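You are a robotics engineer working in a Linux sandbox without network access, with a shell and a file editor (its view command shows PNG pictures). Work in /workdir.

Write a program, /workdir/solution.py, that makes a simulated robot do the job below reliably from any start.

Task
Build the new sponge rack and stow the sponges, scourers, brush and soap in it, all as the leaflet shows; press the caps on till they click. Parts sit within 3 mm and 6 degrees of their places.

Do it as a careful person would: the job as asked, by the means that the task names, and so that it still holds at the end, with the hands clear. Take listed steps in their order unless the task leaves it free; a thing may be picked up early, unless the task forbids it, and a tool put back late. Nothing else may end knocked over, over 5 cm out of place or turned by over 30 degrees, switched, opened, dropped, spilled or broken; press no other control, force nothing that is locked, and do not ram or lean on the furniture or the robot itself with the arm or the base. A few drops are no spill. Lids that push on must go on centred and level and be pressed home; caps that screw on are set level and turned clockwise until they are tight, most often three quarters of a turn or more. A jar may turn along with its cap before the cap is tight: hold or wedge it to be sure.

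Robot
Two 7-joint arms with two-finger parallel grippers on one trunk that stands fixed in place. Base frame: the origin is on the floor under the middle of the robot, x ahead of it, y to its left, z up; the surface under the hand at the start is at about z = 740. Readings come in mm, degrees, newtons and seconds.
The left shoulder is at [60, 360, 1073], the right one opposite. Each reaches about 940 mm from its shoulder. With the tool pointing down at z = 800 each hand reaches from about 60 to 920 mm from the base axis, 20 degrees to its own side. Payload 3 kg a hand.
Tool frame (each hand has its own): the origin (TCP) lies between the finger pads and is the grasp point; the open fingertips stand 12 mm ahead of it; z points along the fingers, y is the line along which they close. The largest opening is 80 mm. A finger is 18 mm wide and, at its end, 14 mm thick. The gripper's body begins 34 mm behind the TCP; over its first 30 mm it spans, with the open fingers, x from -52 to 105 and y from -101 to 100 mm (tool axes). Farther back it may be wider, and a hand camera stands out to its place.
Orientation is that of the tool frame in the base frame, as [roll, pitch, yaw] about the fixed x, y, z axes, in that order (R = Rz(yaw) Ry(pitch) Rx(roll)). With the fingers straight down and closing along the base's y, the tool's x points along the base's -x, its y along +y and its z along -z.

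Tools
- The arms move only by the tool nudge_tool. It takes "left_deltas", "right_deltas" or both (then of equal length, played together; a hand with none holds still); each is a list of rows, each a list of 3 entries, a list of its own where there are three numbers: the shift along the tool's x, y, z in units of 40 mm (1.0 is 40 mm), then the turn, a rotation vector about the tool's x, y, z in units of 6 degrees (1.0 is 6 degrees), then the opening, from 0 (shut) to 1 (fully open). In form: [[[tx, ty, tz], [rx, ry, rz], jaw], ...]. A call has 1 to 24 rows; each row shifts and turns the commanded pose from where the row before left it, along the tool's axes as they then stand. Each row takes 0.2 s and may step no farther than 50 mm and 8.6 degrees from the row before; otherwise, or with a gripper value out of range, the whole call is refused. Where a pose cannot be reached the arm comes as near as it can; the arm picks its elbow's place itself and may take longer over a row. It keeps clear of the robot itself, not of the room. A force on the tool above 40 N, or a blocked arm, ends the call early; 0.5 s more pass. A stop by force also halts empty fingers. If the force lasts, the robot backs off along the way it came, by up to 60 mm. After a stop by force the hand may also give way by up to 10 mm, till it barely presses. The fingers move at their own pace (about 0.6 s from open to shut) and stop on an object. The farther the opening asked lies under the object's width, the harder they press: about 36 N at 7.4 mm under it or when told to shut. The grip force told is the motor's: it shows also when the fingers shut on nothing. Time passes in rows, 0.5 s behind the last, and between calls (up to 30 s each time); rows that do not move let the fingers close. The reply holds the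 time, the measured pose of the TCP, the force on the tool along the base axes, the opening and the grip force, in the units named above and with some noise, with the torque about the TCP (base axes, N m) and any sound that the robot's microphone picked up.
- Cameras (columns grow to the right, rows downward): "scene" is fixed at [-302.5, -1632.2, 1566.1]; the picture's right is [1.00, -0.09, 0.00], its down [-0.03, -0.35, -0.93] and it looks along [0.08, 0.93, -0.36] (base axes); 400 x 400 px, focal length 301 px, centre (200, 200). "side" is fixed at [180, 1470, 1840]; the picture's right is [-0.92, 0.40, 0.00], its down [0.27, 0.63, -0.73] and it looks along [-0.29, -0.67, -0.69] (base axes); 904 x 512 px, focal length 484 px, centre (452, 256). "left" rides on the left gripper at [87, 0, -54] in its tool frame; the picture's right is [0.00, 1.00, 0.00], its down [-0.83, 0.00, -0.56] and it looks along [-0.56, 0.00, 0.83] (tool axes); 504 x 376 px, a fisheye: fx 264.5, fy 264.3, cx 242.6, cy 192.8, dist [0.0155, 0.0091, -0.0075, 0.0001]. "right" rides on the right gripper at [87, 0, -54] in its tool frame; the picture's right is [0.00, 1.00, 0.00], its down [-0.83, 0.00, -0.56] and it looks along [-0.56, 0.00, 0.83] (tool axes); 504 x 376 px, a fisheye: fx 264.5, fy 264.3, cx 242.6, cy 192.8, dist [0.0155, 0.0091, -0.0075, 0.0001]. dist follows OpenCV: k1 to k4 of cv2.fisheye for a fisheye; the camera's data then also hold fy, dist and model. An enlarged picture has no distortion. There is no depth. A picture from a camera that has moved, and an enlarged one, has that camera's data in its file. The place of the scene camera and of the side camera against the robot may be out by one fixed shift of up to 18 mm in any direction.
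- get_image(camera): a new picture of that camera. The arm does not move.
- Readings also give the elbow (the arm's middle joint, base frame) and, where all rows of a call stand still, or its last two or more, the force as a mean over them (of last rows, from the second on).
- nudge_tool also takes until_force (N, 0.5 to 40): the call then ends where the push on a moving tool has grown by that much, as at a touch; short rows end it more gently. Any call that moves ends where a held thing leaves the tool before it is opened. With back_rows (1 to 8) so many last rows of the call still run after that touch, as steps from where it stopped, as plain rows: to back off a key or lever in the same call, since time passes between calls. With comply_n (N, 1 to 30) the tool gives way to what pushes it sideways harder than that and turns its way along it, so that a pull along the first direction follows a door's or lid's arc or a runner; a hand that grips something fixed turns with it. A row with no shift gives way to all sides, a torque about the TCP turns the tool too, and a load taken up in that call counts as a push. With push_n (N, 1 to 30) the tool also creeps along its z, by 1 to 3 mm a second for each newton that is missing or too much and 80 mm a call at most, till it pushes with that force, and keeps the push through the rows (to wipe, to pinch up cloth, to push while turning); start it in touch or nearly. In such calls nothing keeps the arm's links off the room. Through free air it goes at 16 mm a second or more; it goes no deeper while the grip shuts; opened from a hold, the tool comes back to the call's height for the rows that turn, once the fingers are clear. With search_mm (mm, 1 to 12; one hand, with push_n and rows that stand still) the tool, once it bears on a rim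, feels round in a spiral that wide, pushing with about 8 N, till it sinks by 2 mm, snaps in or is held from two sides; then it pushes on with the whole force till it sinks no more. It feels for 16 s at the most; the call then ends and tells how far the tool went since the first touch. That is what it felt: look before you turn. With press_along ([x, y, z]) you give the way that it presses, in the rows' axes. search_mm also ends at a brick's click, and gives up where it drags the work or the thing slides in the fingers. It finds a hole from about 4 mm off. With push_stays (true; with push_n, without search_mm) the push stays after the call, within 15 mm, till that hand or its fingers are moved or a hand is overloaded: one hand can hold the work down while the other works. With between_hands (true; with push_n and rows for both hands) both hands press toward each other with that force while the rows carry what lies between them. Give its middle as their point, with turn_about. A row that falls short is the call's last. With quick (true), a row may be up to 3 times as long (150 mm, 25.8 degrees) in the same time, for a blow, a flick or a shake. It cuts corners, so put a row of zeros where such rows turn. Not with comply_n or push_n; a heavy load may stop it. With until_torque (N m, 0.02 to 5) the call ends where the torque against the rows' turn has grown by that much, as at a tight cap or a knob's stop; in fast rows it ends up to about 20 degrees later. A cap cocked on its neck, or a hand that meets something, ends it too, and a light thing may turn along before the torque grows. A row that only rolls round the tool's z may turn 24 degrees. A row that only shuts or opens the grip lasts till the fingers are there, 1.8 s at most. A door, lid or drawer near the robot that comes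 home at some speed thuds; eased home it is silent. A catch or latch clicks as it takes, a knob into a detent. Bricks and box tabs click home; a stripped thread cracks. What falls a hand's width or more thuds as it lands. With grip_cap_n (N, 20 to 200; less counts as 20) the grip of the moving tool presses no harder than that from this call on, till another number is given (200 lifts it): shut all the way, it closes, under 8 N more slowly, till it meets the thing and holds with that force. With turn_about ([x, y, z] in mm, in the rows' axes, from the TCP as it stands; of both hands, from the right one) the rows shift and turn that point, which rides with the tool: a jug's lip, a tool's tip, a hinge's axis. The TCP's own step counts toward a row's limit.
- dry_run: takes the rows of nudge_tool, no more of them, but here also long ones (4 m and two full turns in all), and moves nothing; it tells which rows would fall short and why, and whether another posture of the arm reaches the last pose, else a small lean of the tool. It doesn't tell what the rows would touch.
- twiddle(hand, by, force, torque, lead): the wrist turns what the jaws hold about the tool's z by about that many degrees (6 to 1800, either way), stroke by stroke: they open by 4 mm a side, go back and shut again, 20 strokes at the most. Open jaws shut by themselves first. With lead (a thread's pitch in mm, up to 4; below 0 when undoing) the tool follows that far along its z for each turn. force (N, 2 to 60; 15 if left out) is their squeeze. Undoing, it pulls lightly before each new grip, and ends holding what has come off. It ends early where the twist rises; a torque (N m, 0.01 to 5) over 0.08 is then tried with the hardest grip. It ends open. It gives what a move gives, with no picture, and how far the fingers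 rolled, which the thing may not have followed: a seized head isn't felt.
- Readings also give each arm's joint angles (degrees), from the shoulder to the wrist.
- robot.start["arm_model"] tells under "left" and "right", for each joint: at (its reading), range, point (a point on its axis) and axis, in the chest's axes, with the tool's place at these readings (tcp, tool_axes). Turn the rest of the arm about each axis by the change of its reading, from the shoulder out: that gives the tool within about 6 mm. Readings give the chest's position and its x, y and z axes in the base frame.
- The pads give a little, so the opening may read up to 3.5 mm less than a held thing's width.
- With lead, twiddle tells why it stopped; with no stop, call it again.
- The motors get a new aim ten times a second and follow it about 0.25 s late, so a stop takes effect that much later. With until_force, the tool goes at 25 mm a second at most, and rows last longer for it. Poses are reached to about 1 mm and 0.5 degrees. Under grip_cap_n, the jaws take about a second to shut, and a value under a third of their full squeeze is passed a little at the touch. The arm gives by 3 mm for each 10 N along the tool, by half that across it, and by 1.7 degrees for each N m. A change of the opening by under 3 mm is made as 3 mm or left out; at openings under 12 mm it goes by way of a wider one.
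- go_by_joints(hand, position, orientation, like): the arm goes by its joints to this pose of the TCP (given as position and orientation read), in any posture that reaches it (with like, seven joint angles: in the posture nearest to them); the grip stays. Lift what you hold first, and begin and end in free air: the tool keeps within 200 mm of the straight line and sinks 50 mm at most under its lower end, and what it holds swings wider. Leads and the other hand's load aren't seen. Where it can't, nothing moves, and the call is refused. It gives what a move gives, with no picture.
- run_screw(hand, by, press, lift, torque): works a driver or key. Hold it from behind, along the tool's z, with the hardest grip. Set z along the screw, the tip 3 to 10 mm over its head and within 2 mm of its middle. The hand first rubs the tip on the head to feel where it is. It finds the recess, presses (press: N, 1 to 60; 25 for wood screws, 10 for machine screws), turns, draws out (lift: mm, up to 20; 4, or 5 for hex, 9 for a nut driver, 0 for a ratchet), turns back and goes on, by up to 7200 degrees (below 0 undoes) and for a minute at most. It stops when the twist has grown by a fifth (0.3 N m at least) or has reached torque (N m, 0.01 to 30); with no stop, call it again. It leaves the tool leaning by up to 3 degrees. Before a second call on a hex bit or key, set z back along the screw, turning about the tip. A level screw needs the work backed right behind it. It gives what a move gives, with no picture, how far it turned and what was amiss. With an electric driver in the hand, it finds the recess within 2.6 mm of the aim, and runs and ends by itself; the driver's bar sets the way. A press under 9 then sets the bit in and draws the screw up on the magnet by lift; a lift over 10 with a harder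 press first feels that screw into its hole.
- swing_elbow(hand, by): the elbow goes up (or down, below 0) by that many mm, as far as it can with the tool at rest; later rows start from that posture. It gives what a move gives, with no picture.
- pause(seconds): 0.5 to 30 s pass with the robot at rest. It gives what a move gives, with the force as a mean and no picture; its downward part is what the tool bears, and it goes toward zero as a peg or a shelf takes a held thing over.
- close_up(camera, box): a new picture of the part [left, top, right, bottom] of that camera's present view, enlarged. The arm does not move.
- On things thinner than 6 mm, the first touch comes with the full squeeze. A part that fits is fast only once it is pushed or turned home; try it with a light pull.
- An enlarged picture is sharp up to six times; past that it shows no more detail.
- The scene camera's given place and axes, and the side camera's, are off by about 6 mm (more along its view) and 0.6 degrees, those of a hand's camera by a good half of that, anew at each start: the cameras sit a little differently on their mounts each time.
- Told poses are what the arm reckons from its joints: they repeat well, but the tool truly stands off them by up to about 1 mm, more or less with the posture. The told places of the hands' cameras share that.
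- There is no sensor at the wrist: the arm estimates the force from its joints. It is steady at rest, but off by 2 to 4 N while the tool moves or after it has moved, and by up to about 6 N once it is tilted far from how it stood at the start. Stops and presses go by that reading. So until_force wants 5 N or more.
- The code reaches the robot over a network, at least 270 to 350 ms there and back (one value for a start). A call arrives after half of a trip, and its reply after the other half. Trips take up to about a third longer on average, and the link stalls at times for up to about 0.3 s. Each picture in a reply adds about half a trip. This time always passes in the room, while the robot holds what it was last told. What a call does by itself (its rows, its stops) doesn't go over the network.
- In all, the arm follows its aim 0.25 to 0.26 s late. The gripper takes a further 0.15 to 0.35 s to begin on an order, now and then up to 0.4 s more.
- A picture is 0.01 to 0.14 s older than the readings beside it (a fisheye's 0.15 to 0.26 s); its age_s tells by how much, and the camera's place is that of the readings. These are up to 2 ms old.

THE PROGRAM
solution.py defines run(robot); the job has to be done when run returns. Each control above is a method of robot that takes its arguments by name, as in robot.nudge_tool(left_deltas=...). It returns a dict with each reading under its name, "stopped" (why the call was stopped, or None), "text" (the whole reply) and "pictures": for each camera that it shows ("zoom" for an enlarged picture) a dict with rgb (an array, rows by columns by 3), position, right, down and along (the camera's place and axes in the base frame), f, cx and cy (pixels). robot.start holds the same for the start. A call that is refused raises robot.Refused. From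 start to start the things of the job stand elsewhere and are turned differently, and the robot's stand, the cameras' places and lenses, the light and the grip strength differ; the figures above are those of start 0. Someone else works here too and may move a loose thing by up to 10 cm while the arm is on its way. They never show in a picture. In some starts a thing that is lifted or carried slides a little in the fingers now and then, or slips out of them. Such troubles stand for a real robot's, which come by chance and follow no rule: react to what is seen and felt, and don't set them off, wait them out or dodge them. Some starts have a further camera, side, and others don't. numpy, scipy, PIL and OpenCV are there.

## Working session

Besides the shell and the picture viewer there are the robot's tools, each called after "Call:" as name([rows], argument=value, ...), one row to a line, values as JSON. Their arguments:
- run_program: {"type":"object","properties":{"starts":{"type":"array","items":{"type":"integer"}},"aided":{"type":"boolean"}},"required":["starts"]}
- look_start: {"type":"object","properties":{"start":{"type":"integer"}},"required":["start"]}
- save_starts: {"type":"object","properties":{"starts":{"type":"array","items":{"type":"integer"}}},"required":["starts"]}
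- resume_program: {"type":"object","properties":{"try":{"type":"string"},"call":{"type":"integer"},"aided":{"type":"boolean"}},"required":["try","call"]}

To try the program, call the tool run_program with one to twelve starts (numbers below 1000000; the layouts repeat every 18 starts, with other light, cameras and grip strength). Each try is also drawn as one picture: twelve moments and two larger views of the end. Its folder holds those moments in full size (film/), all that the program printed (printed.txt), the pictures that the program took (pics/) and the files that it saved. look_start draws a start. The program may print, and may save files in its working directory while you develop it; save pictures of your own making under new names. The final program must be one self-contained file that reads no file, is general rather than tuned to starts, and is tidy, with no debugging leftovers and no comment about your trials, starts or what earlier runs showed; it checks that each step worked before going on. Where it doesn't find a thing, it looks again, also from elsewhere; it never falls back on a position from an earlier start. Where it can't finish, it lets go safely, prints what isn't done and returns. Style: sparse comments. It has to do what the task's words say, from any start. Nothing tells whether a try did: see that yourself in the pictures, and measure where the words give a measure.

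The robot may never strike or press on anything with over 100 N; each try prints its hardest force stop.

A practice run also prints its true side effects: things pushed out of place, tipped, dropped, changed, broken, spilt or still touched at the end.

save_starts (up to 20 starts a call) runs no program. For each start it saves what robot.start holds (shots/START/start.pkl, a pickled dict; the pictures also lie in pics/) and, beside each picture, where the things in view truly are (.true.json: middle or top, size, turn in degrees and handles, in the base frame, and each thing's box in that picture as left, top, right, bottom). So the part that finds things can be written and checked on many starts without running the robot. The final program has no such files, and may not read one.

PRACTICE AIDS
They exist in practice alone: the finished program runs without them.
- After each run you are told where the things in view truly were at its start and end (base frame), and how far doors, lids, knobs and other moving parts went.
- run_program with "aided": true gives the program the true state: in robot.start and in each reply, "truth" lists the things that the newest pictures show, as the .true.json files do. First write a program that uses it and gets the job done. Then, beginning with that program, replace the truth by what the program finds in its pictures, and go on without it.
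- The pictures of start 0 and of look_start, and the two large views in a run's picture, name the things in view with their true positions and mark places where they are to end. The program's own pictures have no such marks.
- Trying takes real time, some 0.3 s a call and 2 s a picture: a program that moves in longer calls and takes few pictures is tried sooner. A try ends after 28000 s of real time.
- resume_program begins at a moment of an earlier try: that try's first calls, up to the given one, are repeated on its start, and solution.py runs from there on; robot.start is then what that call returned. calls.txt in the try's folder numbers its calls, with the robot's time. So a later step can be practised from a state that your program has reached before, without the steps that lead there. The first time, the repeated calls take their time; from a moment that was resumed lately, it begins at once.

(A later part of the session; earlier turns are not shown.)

```bash
cd /workdir && ls && ls runs/012_start0 | head -100 && cat runs/012_start0/log.txt | head -250
```

```text
M0L.npy
base_x.py
build.py
dev.py
ex
mont.py
pics
rect.py
runs
shots
solution.py
src
src_old
start0
t1.py
t2.py
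t3.py
t4.py
t5.py
t6.py
tr.py
v
calls.txt
f000.jpg
f000.pkl
f001.jpg
f001.pkl
f002.jpg
f002.pkl
f003.jpg
f003.pkl
f004.jpg
f004.pkl
f005.jpg
f005.pkl
f006.jpg
f006.pkl
f007.jpg
f007.pkl
f008.jpg
f008.pkl
f009.jpg
f009.pkl
f010.jpg
f010.pkl
f011.jpg
f011.pkl
f012.jpg
f012.pkl
f013.jpg
f013.pkl
f014.jpg
f014.pkl
f015.jpg
f015.pkl
f016.jpg
f016.pkl
f017.jpg
f017.pkl
f018.jpg
f018.pkl
f019.jpg
f019.pkl
f020.jpg
f020.pkl
f021.jpg
f021.pkl
f022.jpg
f022.pkl
f023.jpg
f023.pkl
f024.jpg
f024.pkl
f025.jpg
f025.pkl
f026.jpg
f026.pkl
f027.jpg
f027.pkl
f028.jpg
f028.pkl
f029.jpg
f029.pkl
f030.jpg
f030.pkl
f031.jpg
f031.pkl
film
film.png
log.txt
pics
printed.txt
solution.py
survey.pkl
[1 5s]    left None {"left joints allow a turn about the tool's z of": [260.0, -180.0]} [340.3, 600.0, 1100.8] [0.3, -0.9, -0.6] 80.0
[2 7s]    right None {"right joints allow a turn about the tool's z of": [110.0, -210.0]} [560.0, -330.4, 1125.2] [-1.0, -0.7, 1.3] 80.0
[3 7s]    right None {'1.40 times; it has an f, cx and cy of its own': ''} None None None
[4 10s]    right None {"right joints allow a turn about the tool's z of": [110.0, -210.0]} [560.1, -330.4, 1125.1] [-0.8, -0.6, 1.3] 24.3
[5 10s]    right None {'1.96 times; it has an f, cx and cy of its own': ''} None None None
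[6 12s]    right None {"right joints allow a turn about the tool's z of": [110.0, -210.0]} [560.1, -330.4, 1125.1] [-0.9, -0.6, 1.3] 80.0
[7 12s]    right None {'1.07 times; it has an f, cx and cy of its own': ''} None None None
[8 16s]    right None {"right joints allow a turn about the tool's z of": [100.0, -230.0]} [559.6, -150.1, 1124.5] [-1.9, -1.9, 1.5] 80.0
[9 16s]    right None {'1.43 times; it has an f, cx and cy of its own': ''} None None None
[10 19s]    right None {"right joints allow a turn about the tool's z of": [80.0, -260.0]} [560.0, 30.5, 1124.2] [-1.2, -0.7, 0.4] 80.0
[11 19s]    right None {'1.43 times; it has an f, cx and cy of its own': ''} None None None
[12 25s]    right None {"right joints allow a turn about the tool's z of": [100.0, -220.0]} [567.0, -358.3, 1112.8] [-1.6, 0.7, 0.2] 80.0
[13 28s]    right None {"right joints allow a turn about the tool's z of": [180.0, -260.0]} [339.8, -600.2, 1099.7] [-1.9, -1.3, 1.3] 80.0
[14 32s]    left None {"left joints allow a turn about the tool's z of": [180.0, -160.0]} [560.3, 690.3, 1126.8] [0.1, -2.3, -0.1] 80.0
[15 32s]    right None {'1.40 times; it has an f, cx and cy of its own': ''} None None None
[16 35s]    left None {"left joints allow a turn about the tool's z of": [180.0, -160.0]} [560.2, 690.1, 1125.7] [-0.1, -2.0, 0.4] 24.1
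[17 35s]    right None {'1.97 times; it has an f, cx and cy of its own': ''} None None None
[18 38s]    left None {"left joints allow a turn about the tool's z of": [180.0, -160.0]} [560.2, 690.1, 1125.8] [-0.5, -2.2, 0.3] 79.8
[19 38s]    right None {'1.07 times; it has an f, cx and cy of its own': ''} None None None
[20 41s]    left None {"left joints allow a turn about the tool's z of": [190.0, -130.0]} [559.9, 509.9, 1125.8] [0.6, -0.5, 0.1] 79.8
[21 41s]    right None {'1.43 times; it has an f, cx and cy of its own': ''} None None None
[22 44s]    left None {"left joints allow a turn about the tool's z of": [210.0, -110.0]} [560.1, 329.2, 1125.7] [1.0, -0.5, -0.8] 79.8
[23 44s]    right None {'1.43 times; it has an f, cx and cy of its own': ''} None None None
[24 47s]    left None {"left joints allow a turn about the tool's z of": [230.0, -100.0]} [559.8, 149.8, 1125.4] [0.9, -0.1, 0.5] 79.8
[25 47s]    right None {'1.43 times; it has an f, cx and cy of its own': ''} None None None
[26 53s]    left None {"left joints allow a turn about the tool's z of": [270.0, -170.0]} [360.6, 588.5, 1101.9] [0.2, -1.6, 0.5] 79.8
[27 54s]    left None {"left joints allow a turn about the tool's z of": [260.0, -180.0]} [340.2, 599.6, 1101.5] [-0.1, -1.5, 0.2] 79.8
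[28 60s]    right None {"right joints allow a turn about the tool's z of": [60.0, -260.0]} [615.7, -192.5, 1046.9] [-1.1, -0.4, -0.2] 80.0
[29 65s]    right None {"right joints allow a turn about the tool's z of": [40.0, -310.0]} [510.8, 177.6, 1016.0] [-1.4, -0.7, -0.6] 80.0
[30 65s]    right None {'1.70 times; it has an f, cx and cy of its own': ''} None None None
[31 70s]    right None {"right joints allow a turn about the tool's z of": [130.0, -220.0]} [536.1, 85.0, 1015.9] [-0.6, 0.3, -0.3] 80.0
[32 70s]    right None {'1.80 times; it has an f, cx and cy of its own': ''} None None None
[33 75s]    right None {"right joints allow a turn about the tool's z of": [220.0, -120.0]} [561.3, 249.2, 900.9] [-1.0, -0.2, 0.1] 80.0
[34 75s]    right None {'1.76 times; it has an f, cx and cy of its own': ''} None None None
[35 78s]    right None {"right joints allow a turn about the tool's z of": [270.0, -90.0]} [576.3, 38.8, 900.4] [-1.0, -1.3, 1.0] 80.0
[36 78s]    right None {'2.19 times; it has an f, cx and cy of its own': ''} None None None
[37 84s]    right None {"right joints allow a turn about the tool's z of": [200.0, -160.0]} [496.0, -493.1, 1039.1] [-1.8, 1.6, -0.9] 80.0
[38 87s]    right None {"right joints allow a turn about the tool's z of": [180.0, -260.0]} [341.1, -600.6, 1099.3] [-0.6, 0.2, 0.3] 80.0
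[39 93s]    left None {"left joints allow a turn about the tool's z of": [260.0, -60.0]} [518.1, 140.3, 1021.4] [-0.1, -0.1, 0.1] 79.8
[40 94s]    left None {"left joints allow a turn about the tool's z of": [260.0, -60.0]} [510.3, 109.4, 1017.3] [0.6, 0.1, 0.0] 79.8
[41 96s]    left None {"left joints allow a turn about the tool's z of": [260.0, -60.0]} [511.3, 110.1, 1015.5] [0.8, -1.3, 0.8] 79.8
[42 96s]    right None {'1.69 times; it has an f, cx and cy of its own': ''} None None None
[43 101s]    left None {"left joints allow a turn about the tool's z of": [130.0, -190.0]} [569.4, 210.7, 1015.5] [0.1, -1.5, 0.5] 79.8
[44 101s]    right None {'1.90 times; it has an f, cx and cy of its own': ''} None None None
[45 105s]    left None {"left joints allow a turn about the tool's z of": [180.0, -160.0]} [494.1, 289.0, 927.9] [-0.8, -1.6, 1.3] 79.8
[46 105s]    right None {'2.70 times; it has an f, cx and cy of its own': ''} None None None
[47 111s]    left None {"left joints allow a turn about the tool's z of": [90.0, -300.0]} [575.4, 38.9, 900.7] [0.2, -1.0, -0.6] 79.8
[48 112s]    left None {"left joints allow a turn about the tool's z of": [90.0, -300.0]} [575.5, 38.9, 900.5] [0.2, -1.5, -0.3] 79.8
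[49 112s]    right None {'2.18 times; it has an f, cx and cy of its own': ''} None None None
[49 112s] plan drip pan left slant 10->10 yaw -91->-266 grip [-1.0, 41.0, 17.0] open 22 goal [569.0, 144.6, 745.7, -86.4, 0.0] 0.7s
[50 116s]    left None {"left joints allow a turn about the tool's z of": [50.0, -290.0]} [641.7, 145.2, 1031.5] [0.7, -2.3, 0.0] 79.8
[51 116s]    right None {'1.71 times; it has an f, cx and cy of its own': ''} None None None
[52 121s]    left None {"left joints allow a turn about the tool's z of": [130.0, -190.0]} [569.9, 211.8, 1015.6] [0.3, -1.8, 0.4] 79.8
[53 121s]    right None {'1.98 times; it has an f, cx and cy of its own': ''} None None None
[53 121s]  refine base [569.0, 144.6, 739.0, -86.5, 0.0] share 0.59 moved [-0.0, -0.1, 0.3] f 0
[54 124s]    left None {"left joints allow a turn about the tool's z of": [200.0, -210.0]} [357.1, 127.3, 968.8] [0.1, -1.2, 0.0] 79.8
[55 124s]    right None {'2.30 times; it has an f, cx and cy of its own': ''} None None None
[56 129s]    left None {"left joints allow a turn about the tool's z of": [60.0, -270.0]} [402.5, 84.0, 985.9] [-0.7, -0.5, 0.7] 79.8
[57 129s]    right None {'1.89 times; it has an f, cx and cy of its own': ''} None None None
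[57 129s]  refine drip pan [357.1, 83.6, 749.1, 88.7, 0.0] share 0.94 moved [0.1, 0.6, -0.9] f 1
[57 129s] plan drip pan left slant 10->10 yaw -91->-267 grip [-1.0, 41.0, 17.0] open 22 goal [569.0, 144.6, 746.0, -86.5, 0.0] 0.7s
[58 134s]    left None {"left joints allow a turn about the tool's z of": [190.0, -150.0]} [315.5, 84.9, 818.8] [-1.0, -1.5, -0.1] 79.8
[59 136s]    left None {"left joints allow a turn about the tool's z of": [190.0, -150.0]} [315.4, 84.9, 818.8] [-1.0, -1.4, -0.2] 21.7
[60 136s]    right None {'1.03 times; it has an f, cx and cy of its own': ''} None None None
[60 136s]  refine drip pan [357.0, 83.6, 749.6, 88.6, 0.0] share 0.98 moved [-0.1, 0.0, 0.5] f 2
[61 136s]    right None {'1.03 times; it has an f, cx and cy of its own': ''} None None None
[61 136s]  refine drip pan [357.1, 83.7, 749.3, 88.6, 0.0] share 0.94 moved [0.1, 0.0, -0.2] f 3
[62 138s]    left None {"left joints allow a turn about the tool's z of": [190.0, -150.0]} [315.4, 84.9, 818.8] [-1.2, -1.6, -0.1] 21.7
[63 142s]    left stopped in row 14 (left hand): the force on the tool changed by as much as was asked; the commanded pose now l {"left joints allow a turn about the tool's z of": [210.0, -200.0], 'stopped in row 14 (left hand)': "the force on the tool changed by as much as was asked; the commanded pose now lies on the row's line, as far along as the tool got"} [315.6, 85.3, 767.7] [-0.1, -2.3, 1.2] 21.6
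[64 142s]    right None {'0.44 times; it has an f, cx and cy of its own': ''} None None None
[64 142s]  fit drip pan share 0.78 moved [-0.1, -0.1, 0.1] [0.0, 0.0, -0.2] f 4
[65 144s]    left None {"left joints allow a turn about the tool's z of": [210.0, -200.0]} [315.6, 85.3, 767.8] [-0.6, -2.3, 3.0] 2.2
[66 146s]    left None {"left joints allow a turn about the tool's z of": [190.0, -150.0]} [315.7, 85.4, 812.4] [-0.3, -2.6, -0.4] 2.2
[66 146s] picked width 2.2 [-0.3 -2.6 -0.4]
[67 152s]    left None {"left joints allow a turn about the tool's z of": [310.0, -60.0]} [524.2, 107.3, 908.1] [-0.3, -1.2, -0.2] 2.2
[68 155s]    left None {"left joints allow a turn about the tool's z of": [360.0, -40.0]} [610.3, 146.0, 797.6] [-0.4, 0.2, 0.0] 2.2
[69 155s]    right None {'0.44 times; it has an f, cx and cy of its own': ''} None None None
[69 155s]  fit drip pan share 0.61 moved [-0.1, -0.1, 0.9] [0.4, 0.2, -0.1] f 5
[70 157s]    left None {"left joints allow a turn about the tool's z of": [360.0, -40.0]} [610.2, 145.8, 792.6] [-1.0, -0.8, -0.6] 2.2
[71 159s]    left None {"left joints allow a turn about the tool's z of": [360.0, -50.0]} [609.2, 146.1, 768.1] [-0.8, -0.9, -0.4] 2.2
[72 160s]    left None {"left joints allow a turn about the tool's z of": [360.0, -50.0]} [610.9, 146.7, 764.8] [0.3, -2.1, 3.6] 2.2
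[72 160s] release at [610.9, 146.7, 764.8, -86.4, 169.9] aim [611.0, 147.3, 764.1, -86.3, 169.5] [ 0.3 -2.1  3.6] width 2.2 left 1.449884790980832
[73 162s]    left None {"left joints allow a turn about the tool's z of": [360.0, -50.0]} [611.2, 147.1, 764.7] [1.0, -1.1, 3.1] 8.5
[74 163s]    left None {"left joints allow a turn about the tool's z of": [360.0, -40.0]} [610.8, 146.8, 783.4] [0.7, 0.2, 0.2] 8.5
[75 164s]    left None {"left joints allow a turn about the tool's z of": [360.0, -40.0]} [610.6, 147.4, 827.4] [1.4, -1.2, -1.4] 8.5
[76 167s]    left None {"left joints allow a turn about the tool's z of": [360.0, -40.0]} [610.6, 147.1, 827.8] [1.5, -1.0, -1.0] 80.0
[77 169s]    left None {"left joints allow a turn about the tool's z of": [300.0, -30.0]} [548.2, 107.3, 965.3] [-1.4, -0.3, -1.4] 80.0
[78 169s]    right None {'2.17 times; it has an f, cx and cy of its own': ''} None None None
[79 176s]    left None {"left joints allow a turn about the tool's z of": [130.0, -200.0]} [591.9, 130.2, 976.5] [-0.9, 0.2, -0.2] 80.0
[80 179s]    left None {"left joints allow a turn about the tool's z of": [50.0, -290.0]} [615.5, 145.0, 982.5] [-0.8, -1.8, -0.2] 80.0
[81 179s]    right None {'1.87 times; it has an f, cx and cy of its own': ''} None None None
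[81 179s]  refine drip pan [570.4, 145.2, 745.8, -86.4, 0.0] share 0.90 moved [0.6, 0.6, -1.7] f 6
[81 179s] PUT drip pan (array([ 1.41559795,  0.66208243, -0.157676  ]), np.float64(0.12586187941490343)) cpu 3
[82 179s]    right None {'taken': ''} None None None
[82 179s] truth [('drip pan', [570.0, 145.0, 755.0], -86.0, 0)]
[82 179s] plan short post left slant 0->0 yaw -45->-42 grip [-0.0, -0.0, 42.0] open 36 goal [560.9, 278.3, 746.0, -86.5, 0.0] 0.4s
[83 183s]    left None {"left joints allow a turn about the tool's z of": [50.0, -290.0]} [641.6, 145.7, 1031.0] [0.6, -1.8, -0.9] 80.0
[84 183s]    right None {'1.71 times; it has an f, cx and cy of its own': ''} None None None
[85 187s]    left None {"left joints allow a turn about the tool's z of": [130.0, -190.0]} [569.4, 212.3, 1015.2] [0.6, -1.6, 0.9] 80.0
[86 187s]    right None {'2.00 times; it has an f, cx and cy of its own': ''} None None None
[86 187s]  refine base [569.5, 144.4, 738.5, -86.4, 2.2] share 0.49 moved [-0.0, -0.1, -0.5] f 7
[87 190s]    left None {"left joints allow a turn about the tool's z of": [140.0, -180.0]} [456.2, 194.8, 907.3] [0.2, -0.5, 1.4] 80.0
[88 190s]    right None {'5.18 times; it has an f, cx and cy of its own': ''} None None None
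[89 195s]    left None {"left joints allow a turn about the tool's z of": [250.0, -140.0]} [458.7, 195.0, 926.6] [-0.8, -0.6, 0.2] 80.0
[90 195s]    right None {'4.52 times; it has an f, cx and cy of its own': ''} None None None
[90 195s]  refine short post [455.5, 195.3, 748.8, -87.7, 0.0] share 0.79 moved [-0.5, 0.3, -1.2] f 8
[90 195s] plan short post left slant 0->0 yaw -58->-41 grip [-0.0, -0.0, 42.0] open 36 goal [560.8, 278.1, 744.3, -71.4, 0.0] 0.4s
[91 199s]    left None {"left joints allow a turn about the tool's z of": [180.0, -150.0]} [455.7, 195.0, 853.7] [-0.4, -1.4, 1.1] 80.0
[92 201s]    left None {"left joints allow a turn about the tool's z of": [180.0, -150.0]} [455.7, 195.0, 853.8] [-0.3, -1.6, 0.9] 35.6
[93 201s]    right None {'4.09 times; it has an f, cx and cy of its own': ''} None None None
[93 201s]  refine short post [455.8, 195.5, 749.9, -87.6, 0.0] share 0.79 moved [0.3, 0.2, 1.1] f 9
[94 201s]    right None {'4.09 times; it has an f, cx and cy of its own': ''} None None None
[94 201s]  refine short post [455.6, 195.4, 749.4, -87.3, 0.0] share 0.79 moved [-0.3, -0.1, -0.5] f 10
[95 203s]    left None {"left joints allow a turn about the tool's z of": [180.0, -150.0]} [455.3, 195.3, 855.0] [-0.2, -1.7, 0.7] 35.6
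[96 207s]    left None {"left joints allow a turn about the tool's z of": [220.0, -200.0]} [455.5, 194.9, 791.1] [-0.9, -1.0, 0.9] 35.6
[97 207s]    right None {'2.42 times; it has an f, cx and cy of its own': ''} None None None
[97 207s]  fit short post share 0.73 moved [0.2, -0.2, 0.0] [-0.0, -0.0, 0.0] f 11
[98 209s]    left None {"left joints allow a turn about the tool's z of": [220.0, -200.0]} [455.4, 195.0, 790.6] [-1.0, -0.9, 0.8] 14.8
[99 211s]    left None {"left joints allow a turn about the tool's z of": [220.0, -160.0]} [455.2, 195.5, 835.5] [0.3, -2.4, -1.9] 14.8
[99 211s] picked width 14.8 [ 0.3 -2.4 -1.9]
[100 213s]    left None {"left joints allow a turn about the tool's z of": [220.0, -190.0]} [561.0, 278.5, 839.4] [-0.7, -1.8, 0.5] 14.8
< truncated lines 217-221 >
...about the tool's z of": [220.0, -190.0], 'stopped in row 11 (left hand)': "the force on the tool changed by as much as was asked; the commanded pose now lies on the row's line, as far along as the tool got"} [561.0, 278.2, 787.2] [-1.4, -2.0, 1.1] 14.8
[104 220s] release at [561.0, 278.2, 787.2, 138.7, 179.5] aim [561.0, 278.2, 787.2, 138.7, 179.5] [-1.4 -2.   1.1] width 14.8 left 2.6158822173084673
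[105 222s]    left None {"left joints allow a turn about the tool's z of": [220.0, -190.0]} [560.9, 278.1, 787.2] [-1.6, -1.9, 1.1] 21.8
[106 223s]    left None {"left joints allow a turn about the tool's z of": [220.0, -190.0]} [560.6, 278.1, 807.0] [-0.5, -2.2, -0.9] 21.8
[107 224s]    left None {"left joints allow a turn about the tool's z of": [220.0, -190.0]} [561.1, 278.4, 851.6] [-1.1, -0.8, 0.2] 21.8
[108 227s]    left None {"left joints allow a turn about the tool's z of": [220.0, -190.0]} [561.3, 278.3, 851.8] [-0.5, -1.1, 0.6] 79.7
[109 228s]    left None {"left joints allow a turn about the tool's z of": [190.0, -140.0]} [561.1, 277.1, 904.8] [-0.4, -1.4, -1.5] 79.7
[110 228s]    right None {'5.25 times; it has an f, cx and cy of its own': ''} None None None
[111 234s]    left None {"left joints allow a turn about the tool's z of": [310.0, -20.0]} [561.3, 277.9, 904.7] [-0.2, -1.7, -0.2] 79.7
[112 234s]    right None {'5.18 times; it has an f, cx and cy of its own': ''} None None None
[112 234s]  refine short post [560.3, 278.3, 746.2, -86.7, 0.0] share 0.70 moved [-0.5, 0.3, -0.8] f 13
[112 234s] PUT short post (array([-0.48689241,  0.17069576,  1.82086954]), np.float64(0.0)) cpu 3
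[113 234s]    right None {'taken': ''} None None None
[113 234s] truth [('short post', [560.0, 278.0, 783.0], -74.0, 0)]
[113 234s] plan short post left slant 0->0 yaw -45->-41 grip [-0.0, -0.0, 42.0] open 29 goal [577.7, 10.7, 746.6, -86.4, 0.0] 0.4s
[114 241s]    left None {"left joints allow a turn about the tool's z of": [160.0, -160.0]} [568.4, 220.5, 999.0] [1.4, -0.2, -1.1] 79.7
[115 243s]    left None {"left joints allow a turn about the tool's z of": [130.0, -190.0]} [569.3, 210.5, 1015.1] [-0.7, -0.4, -1.4] 79.7
[116 243s]    right None {'1.99 times; it has an f, cx and cy of its own': ''} None None None
[117 247s]    left None {"left joints allow a turn about the tool's z of": [250.0, -130.0]} [496.1, 143.4, 1030.3] [-0.1, -0.3, -0.1] 79.7
[118 247s]    right None {'1.71 times; it has an f, cx and cy of its own': ''} None None None
[118 247s]  refine base [569.2, 144.8, 739.1, -86.4, 0.0] share 0.52 moved [0.1, 0.4, 0.7] f 14
[119 250s]    left None {"left joints allow a turn about the tool's z of": [260.0, -70.0]} [457.3, 103.9, 927.6] [-0.9, -1.4, 1.1] 79.7
[120 250s]    right None {'4.52 times; it has an f, cx and cy of its own': ''} None None None
[121 255s]    left None {"left joints allow a turn about the tool's z of": [120.0, -200.0]} [455.2, 102.0, 927.3] [0.6, 0.4, -0.3] 79.7
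[122 255s]    right None {'4.51 times; it has an f, cx and cy of its own': ''} None None None
[122 255s]  refine short post [455.6, 105.5, 749.1, -87.7, 0.0] share 0.82 moved [-0.4, 0.5, -0.9] f 15
[122 255s] plan short post left slant 0->0 yaw -43->-41 grip [-0.0, -0.0, 42.0] open 29 goal [577.5, 11.1, 746.1, -86.4, 0.0] 0.4s
[123 259s]    left None {"left joints allow a turn about the tool's z of": [240.0, -130.0]} [455.0, 105.1, 855.0] [1.1, -0.2, -0.2] 79.7
[124 261s]    left None {"left joints allow a turn about the tool's z of": [240.0, -130.0]} [455.0, 105.2, 855.1] [1.4, -0.5, 0.6] 29.4
[125 261s]    right None {'4.21 times; it has an f, cx and cy of its own': ''} None None None
[125 261s]  refine short post [455.5, 105.5, 749.9, -87.4, 0.0] share 0.74 moved [-0.0, -0.0, 0.9] f 16
[126 261s]    right None {'4.17 times; it has an f, cx and cy of its own': ''} None None None
[126 261s]  refine short post [455.6, 105.5, 749.5, -87.0, 0.0] share 0.79 moved [0.0, 0.0, -0.4] f 17
[127 263s]    left None {"left joints allow a turn about the tool's z of": [240.0, -130.0]} [455.0, 105.2, 855.1] [1.1, -0.2, 0.1] 29.4
[128 267s]    left None {"left joints allow a turn about the tool's z of": [240.0, -170.0]} [454.7, 106.2, 791.8] [0.5, -0.6, -0.1] 29.4
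[129 267s]    right None {'2.45 times; it has an f, cx and cy of its own': ''} None None None
[129 267s]  fit short post share 0.74 moved [0.4, -0.2, 0.0] [-0.0, -0.0, -0.0] f 18
[130 269s]    left None {"left joints allow a turn about the tool's z of": [240.0, -170.0]} [454.6, 106.2, 791.8] [0.5, -0.6, -0.3] 14.7
[131 271s]    left None {"left joints allow a turn about the tool's z of": [240.0, -170.0]} [455.2, 105.8, 836.6] [0.1, -0.4, -1.5] 14.7
[131 271s] picked width 14.7 [ 0.1 -0.4 -1.5]
[132 274s]    left None {"left joints allow a turn about the tool's z of": [230.0, -160.0]} [574.7, 11.2, 842.7] [-0.5, -1.1, 1.1] 14.7
[133 274s]    right None {'2.21 times; it has an f, cx and cy of its own': ''} None None None
[133 274s]  fit short post share 0.86 moved [-0.0, -0.1, 0.3] [-0.2, -0.4, -0.0] f 19
[134 275s]    left None {"left joints allow a turn about the tool's z of": [230.0, -160.0]} [574.9, 11.8, 837.6] [0.0, -1.7, 0.6] 14.7
[135 277s]    left None {"left joints allow a turn about the tool's z of": [240.0, -160.0]} [575.3, 12.1, 812.9] [0.8, -1.2, 0.1] 14.7
[136 280s]    left None {"left joints allow a turn about the tool's z of": [240.0, -160.0]} [576.2, 12.0, 788.9] [-0.2, -0.1, 4.7] 14.7
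[136 280s] release at [576.2, 12.0, 788.9, 138.5, 179.5] aim [577.4, 12.1, 787.4, 138.9, 179.6] [-0.2 -0.1  4.7] width 14.7 left 0.7524941399893805
[137 282s]    left None {"left joints allow a turn about the tool's z of": [240.0, -160.0]} [576.1, 12.0, 788.8] [0.6, -0.9, 1.0] 21.7
[138 284s]    left None {"left joints allow a turn about the tool's z of": [240.0, -160.0]} [576.2, 12.5, 806.3] [0.3, -0.4, -0.7] 21.7
[139 285s]    left None {"left joints allow a turn about the tool's z of": [230.0, -160.0]} [576.9, 12.6, 851.7] [-0.2, -0.5, -1.0] 21.7
[140 287s]    left None {"left joints allow a turn about the tool's z of": [230.0, -160.0]} [576.8, 12.5, 851.8] [-0.2, -0.5, -0.6] 80.0
[141 289s]    left None {"left joints allow a turn about the tool's z of": [210.0, -150.0]} [576.5, 9.9, 904.5] [-0.8, -0.2, 0.1] 80.0
[142 289s]    right None {'5.25 times; it has an f, cx and cy of its own': ''} None None None
[143 294s]    left None {"left joints allow a turn about the tool's z of": [310.0, -80.0]} [579.3, 11.7, 923.3] [-1.4, -1.9, 1.1] 80.0
[144 294s]    right None {'4.51 times; it has an f, cx and cy of its own': ''} None None None
[144 294s]  refine short post [577.5, 10.6, 746.0, -87.7, 0.0] share 0.74 moved [0.2, -0.2, -0.9] f 20
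[144 294s] PUT short post (array([ 0.04206322, -0.48830012, -0.16991412]), np.float64(0.0)) cpu 3
[145 294s]    right None {'taken': ''} None None None
[145 294s] truth [('short post', [560.0, 278.0, 783.0], -74.0, 0), ('short post', [578.0, 10.0, 783.0], -89.0, 0)]
[145 294s] plan sponge basket left slant 0->0 yaw 87->4 grip [-0.0, -0.0, 26.0] open 22.4 goal [568.9, 144.4, 770.1, -86.3, 0.0] 0.1s
[146 298s]    left None {"left joints allow a turn about the tool's z of": [300.0, -30.0]} [561.9, 280.4, 924.8] [-1.6, -1.5, -0.1] 80.0
[147 298s]    right None {'4.53 times; it has an f, cx and cy of its own': ''} None None None
[148 301s]    left None {"left joints allow a turn about the tool's z of": [260.0, -70.0]} [560.8, 369.3, 892.3] [-1.1, -2.3, -0.8] 80.0
[149 301s]    right None {'6.28 times; it has an f, cx and cy of its own': ''} None None None
[149 301s]  refine short post [559.8, 277.6, 747.2, -88.0, 0.0] share 0.83 moved [-0.5, -0.7, 1.0] f 21
[150 305s]    left None {"left joints allow a turn about the tool's z of": [360.0, -40.0]} [577.4, 101.5, 889.9] [0.5, 0.1, -1.9] 80.0
[151 305s]    right None {'6.27 times; it has an f, cx and cy of its own': ''} None None None
[152 308s]    left None {"left joints allow a turn about the tool's z of": [330.0, -60.0]} [577.6, 11.0, 902.7] [-0.5, -1.0, -0.6] 80.0
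[153 308s]    right None {'5.18 times; it has an f, cx and cy of its own': ''} None None None
[153 308s]  refine short post [577.3, 10.1, 746.9, -88.1, 0.0] share 0.78 moved [-0.3, -0.5, 1.0] f 22
[154 313s]    left None {"left joints allow a turn about the tool's z of": [320.0, -50.0]} [453.1, 344.1, 1009.5] [-0.7, -2.5, 0.4] 80.0
[155 314s]    left None {"left joints allow a turn about the tool's z of": [320.0, -50.0]} [451.9, 344.1, 1007.8] [0.0, -2.0, 1.3] 80.0
[156 314s]    right None {'1.97 times; it has an f, cx and cy of its own': ''} None None None
[157 320s]    left None {"left joints allow a turn about the tool's z of": [180.0, -190.0]} [451.1, 445.6, 1007.3] [-0.1, -0.1, -0.3] 80.0
[158 320s]    right None {'2.00 times; it has an f, cx and cy of its own': ''} None None None
[158 320s]  refine sponge basket [480.5, 395.2, 750.3, -3.3, 0.0] share 0.89 moved [-0.5, 0.2, 0.3] f 23
[158 320s] plan sponge basket left slant 0->0 yaw 87->4 grip [-0.0, -0.0, 26.0] open 22.4 goal [568.6, 143.9, 771.0, -86.3, 0.0] 0.1s
[159 326s]    left None {"left joints allow a turn about the tool's z of": [340.0, -80.0]} [479.7, 394.6, 821.0] [0.5, -1.5, 0.4] 80.0
[160 328s]    left None {"left joints allow a turn about the tool's z of": [340.0, -80.0]} [479.7, 394.6, 821.0] [0.8, -1.4, 0.3] 22.8
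[161 328s]    right None {'0.76 times; it has an f, cx and cy of its own': ''} None None None
[161 328s]  refine sponge basket [480.9, 394.3, 751.1, -3.4, 0.0] share 0.75 moved [0.4, -1.0, 0.8] f 24
[162 328s]    right None {'0.76 times; it has an f, cx and cy of its own': ''} None None None
[162 328s]  refine sponge basket [480.6, 394.9, 750.7, -3.3, 0.0] share 0.84 moved [-0.3, 0.6, -0.4] f 25
[163 330s]    left None {"left joints allow a turn about the tool's z of": [340.0, -80.0]} [479.7, 394.6, 821.0] [0.7, -1.4, 0.4] 22.8
[164 333s]    left None {"left joints allow a turn about the tool's z of": [340.0, -80.0]} [480.0, 394.2, 775.7] [-0.1, -2.1, -0.2] 22.8
[165 333s]    right None {'0.62 times; it has an f, cx and cy of its own': ''} None None None
[165 333s]  fit sponge basket share 0.59 moved [-0.0, -0.5, 0.1] [-0.0, 0.0, -0.1] f 26
[166 336s]    left None {"left joints allow a turn about the tool's z of": [340.0, -80.0]} [480.0, 394.0, 775.8] [-0.2, -1.8, -0.3] 2.5
[167 338s]    left None {"left joints allow a turn about the tool's z of": [340.0, -80.0]} [479.5, 393.6, 820.2] [0.1, -0.9, -3.6] 2.5
[167 338s] picked width 2.5 [ 0.1 -0.9 -3.6]
[168 342s]    left None {"left joints allow a turn about the tool's z of": [270.0, -130.0]} [568.2, 143.2, 862.8] [-0.9, -0.2, -0.9] 2.5
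[169 342s]    right None {'0.53 times; it has an f, cx and cy of its own': ''} None None None
[169 342s]  fit sponge basket share 0.55 moved [0.5, 0.1, 0.1] [0.5, -0.6, -0.1] f 27
[170 343s]    left None {"left joints allow a turn about the tool's z of": [270.0, -130.0]} [567.5, 143.6, 857.9] [-0.4, -0.2, -0.2] 2.5
[171 345s]    left None {"left joints allow a turn about the tool's z of": [270.0, -130.0]} [567.4, 143.4, 833.4] [-1.1, -1.0, 0.3] 2.5
[172 349s]    left stopped in row 16 (left hand): the force on the tool changed by as much as was asked; the commanded pose now l {"left joints allow a turn about the tool's z of": [270.0, -130.0], 'stopped in row 16 (left hand)': "the force on the tool changed by as much as was asked; the commanded pose now lies on the row's line, as far along as the tool got"} [569.0, 143.4, 797.2] [-2.2, -0.2, 0.2] 2.5
[172 349s] release at [569.0, 143.4, 797.2, -176.4, 179.4] aim [569.0, 143.4, 797.2, -176.4, 179.4] [-2.2 -0.2  0.2] width 2.5 left 1.2227785376672955
[173 351s]    left None {"left joints allow a turn about the tool's z of": [270.0, -130.0]} [568.8, 142.2, 797.3] [-1.6, -0.7, -0.1] 8.8
[174 353s]    left None {"left joints allow a turn about the tool's z of": [270.0, -130.0]} [568.6, 142.9, 816.6] [-0.2, -1.9, -1.3] 8.8
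[175 354s]    left None {"left joints allow a turn about the tool's z of": [270.0, -130.0]} [569.1, 143.4, 861.6] [-0.4, -0.9, -1.7] 8.8
[176 356s]    left None {"left joints allow a turn about the tool's z of": [270.0, -130.0]} [569.0, 143.6, 861.7] [-0.9, -0.7, -1.5] 80.0
[177 359s]    left None {"left joints allow a turn about the tool's z of": [290.0, -30.0]} [541.0, 93.2, 1030.0] [-1.1, -0.8, -0.1] 80.0
[178 359s]    right None {'2.23 times; it has an f, cx and cy of its own': ''} None None None
[179 364s]    left None {"left joints allow a turn about the tool's z of": [240.0, -120.0]} [516.0, 175.5, 1045.8] [-0.4, -1.2, -1.0] 80.0
[180 364s]    right None {'1.78 times; it has an f, cx and cy of its own': ''} None None None
[180 364s]  refine sponge basket [568.4, 145.8, 771.4, -86.5, 0.0] share 0.63 moved [-1.2, 2.3, -0.9] f 28
[180 364s] PUT sponge basket (array([-0.17042925,  1.90703382,  0.34341191]), np.float64(0.24440793470148206)) cpu 3
[181 364s]    right None {'taken': ''} None None None
[181 364s] truth [('sponge basket', [569.0, 145.0, 786.0], -86.0, 0)]
[181 364s] plan yellow sponge left slant 0->0 yaw -87->-87 grip [-0.0, 0.0, 25.0] open 73 goal [564.9, 203.7, 774.4, -86.5, 0.0] 0.2s
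[182 366s]    left None {"left joints allow a turn about the tool's z of": [240.0, -120.0]} [515.2, 177.4, 1045.1] [-0.4, -1.6, -0.2] 80.0
[183 366s]    right None {'1.78 times; it has an f, cx and cy of its own': ''} None None None
[184 371s]    left None {"left joints allow a turn about the tool's z of": [100.0, -260.0]} [598.3, 196.5, 1029.0] [-0.2, -1.1, 0.3] 80.0
[185 371s]    right None {'2.22 times; it has an f, cx and cy of its own': ''} None None None
[185 371s]  refine sponge basket [568.5, 145.8, 771.4, -86.6, 0.0] share 0.62 moved [0.1, 0.0, 0.0] f 29
[186 376s]    left None {"left joints allow a turn about the tool's z of": [130.0, -230.0]} [453.4, -94.1, 903.0] [0.2, -1.4, -0.2] 80.0
[187 376s]    right None {'3.07 times; it has an f, cx and cy of its own': ''} None None None
[188 380s]    left None {"left joints allow a turn about the tool's z of": [230.0, -140.0]} [445.6, -97.3, 922.8] [-1.2, -0.5, 0.6] 80.0
[189 381s]    left None {"left joints allow a turn about the tool's z of": [230.0, -140.0]} [444.3, -96.9, 920.3] [-0.6, -0.3, 1.3] 80.0
[190 381s]    right None {'2.75 times; it has an f, cx and cy of its own': ''} None None None
[190 381s]  refine yellow sponge [449.7, -98.8, 750.2, -87.3, 0.0] share 0.97 moved [-0.3, 1.2, 0.2] f 30
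[190 381s] plan yellow sponge left slant 0->0 yaw -87->-87 grip [-0.0, 0.0, 25.0] open 73 goal [565.1, 203.7, 774.4, -86.6, 0.0] 0.2s
[191 385s]    left None {"left joints allow a turn about the tool's z of": [210.0, -190.0]} [449.7, -98.8, 819.5] [0.7, -0.6, -0.8] 80.0
[192 386s]    left None {"left joints allow a turn about the tool's z of": [210.0, -190.0]} [449.7, -98.9, 819.6] [0.8, -0.7, -0.7] 73.1
[193 386s]    right None {'2.48 times; it has an f, cx and cy of its own': ''} None None None
```

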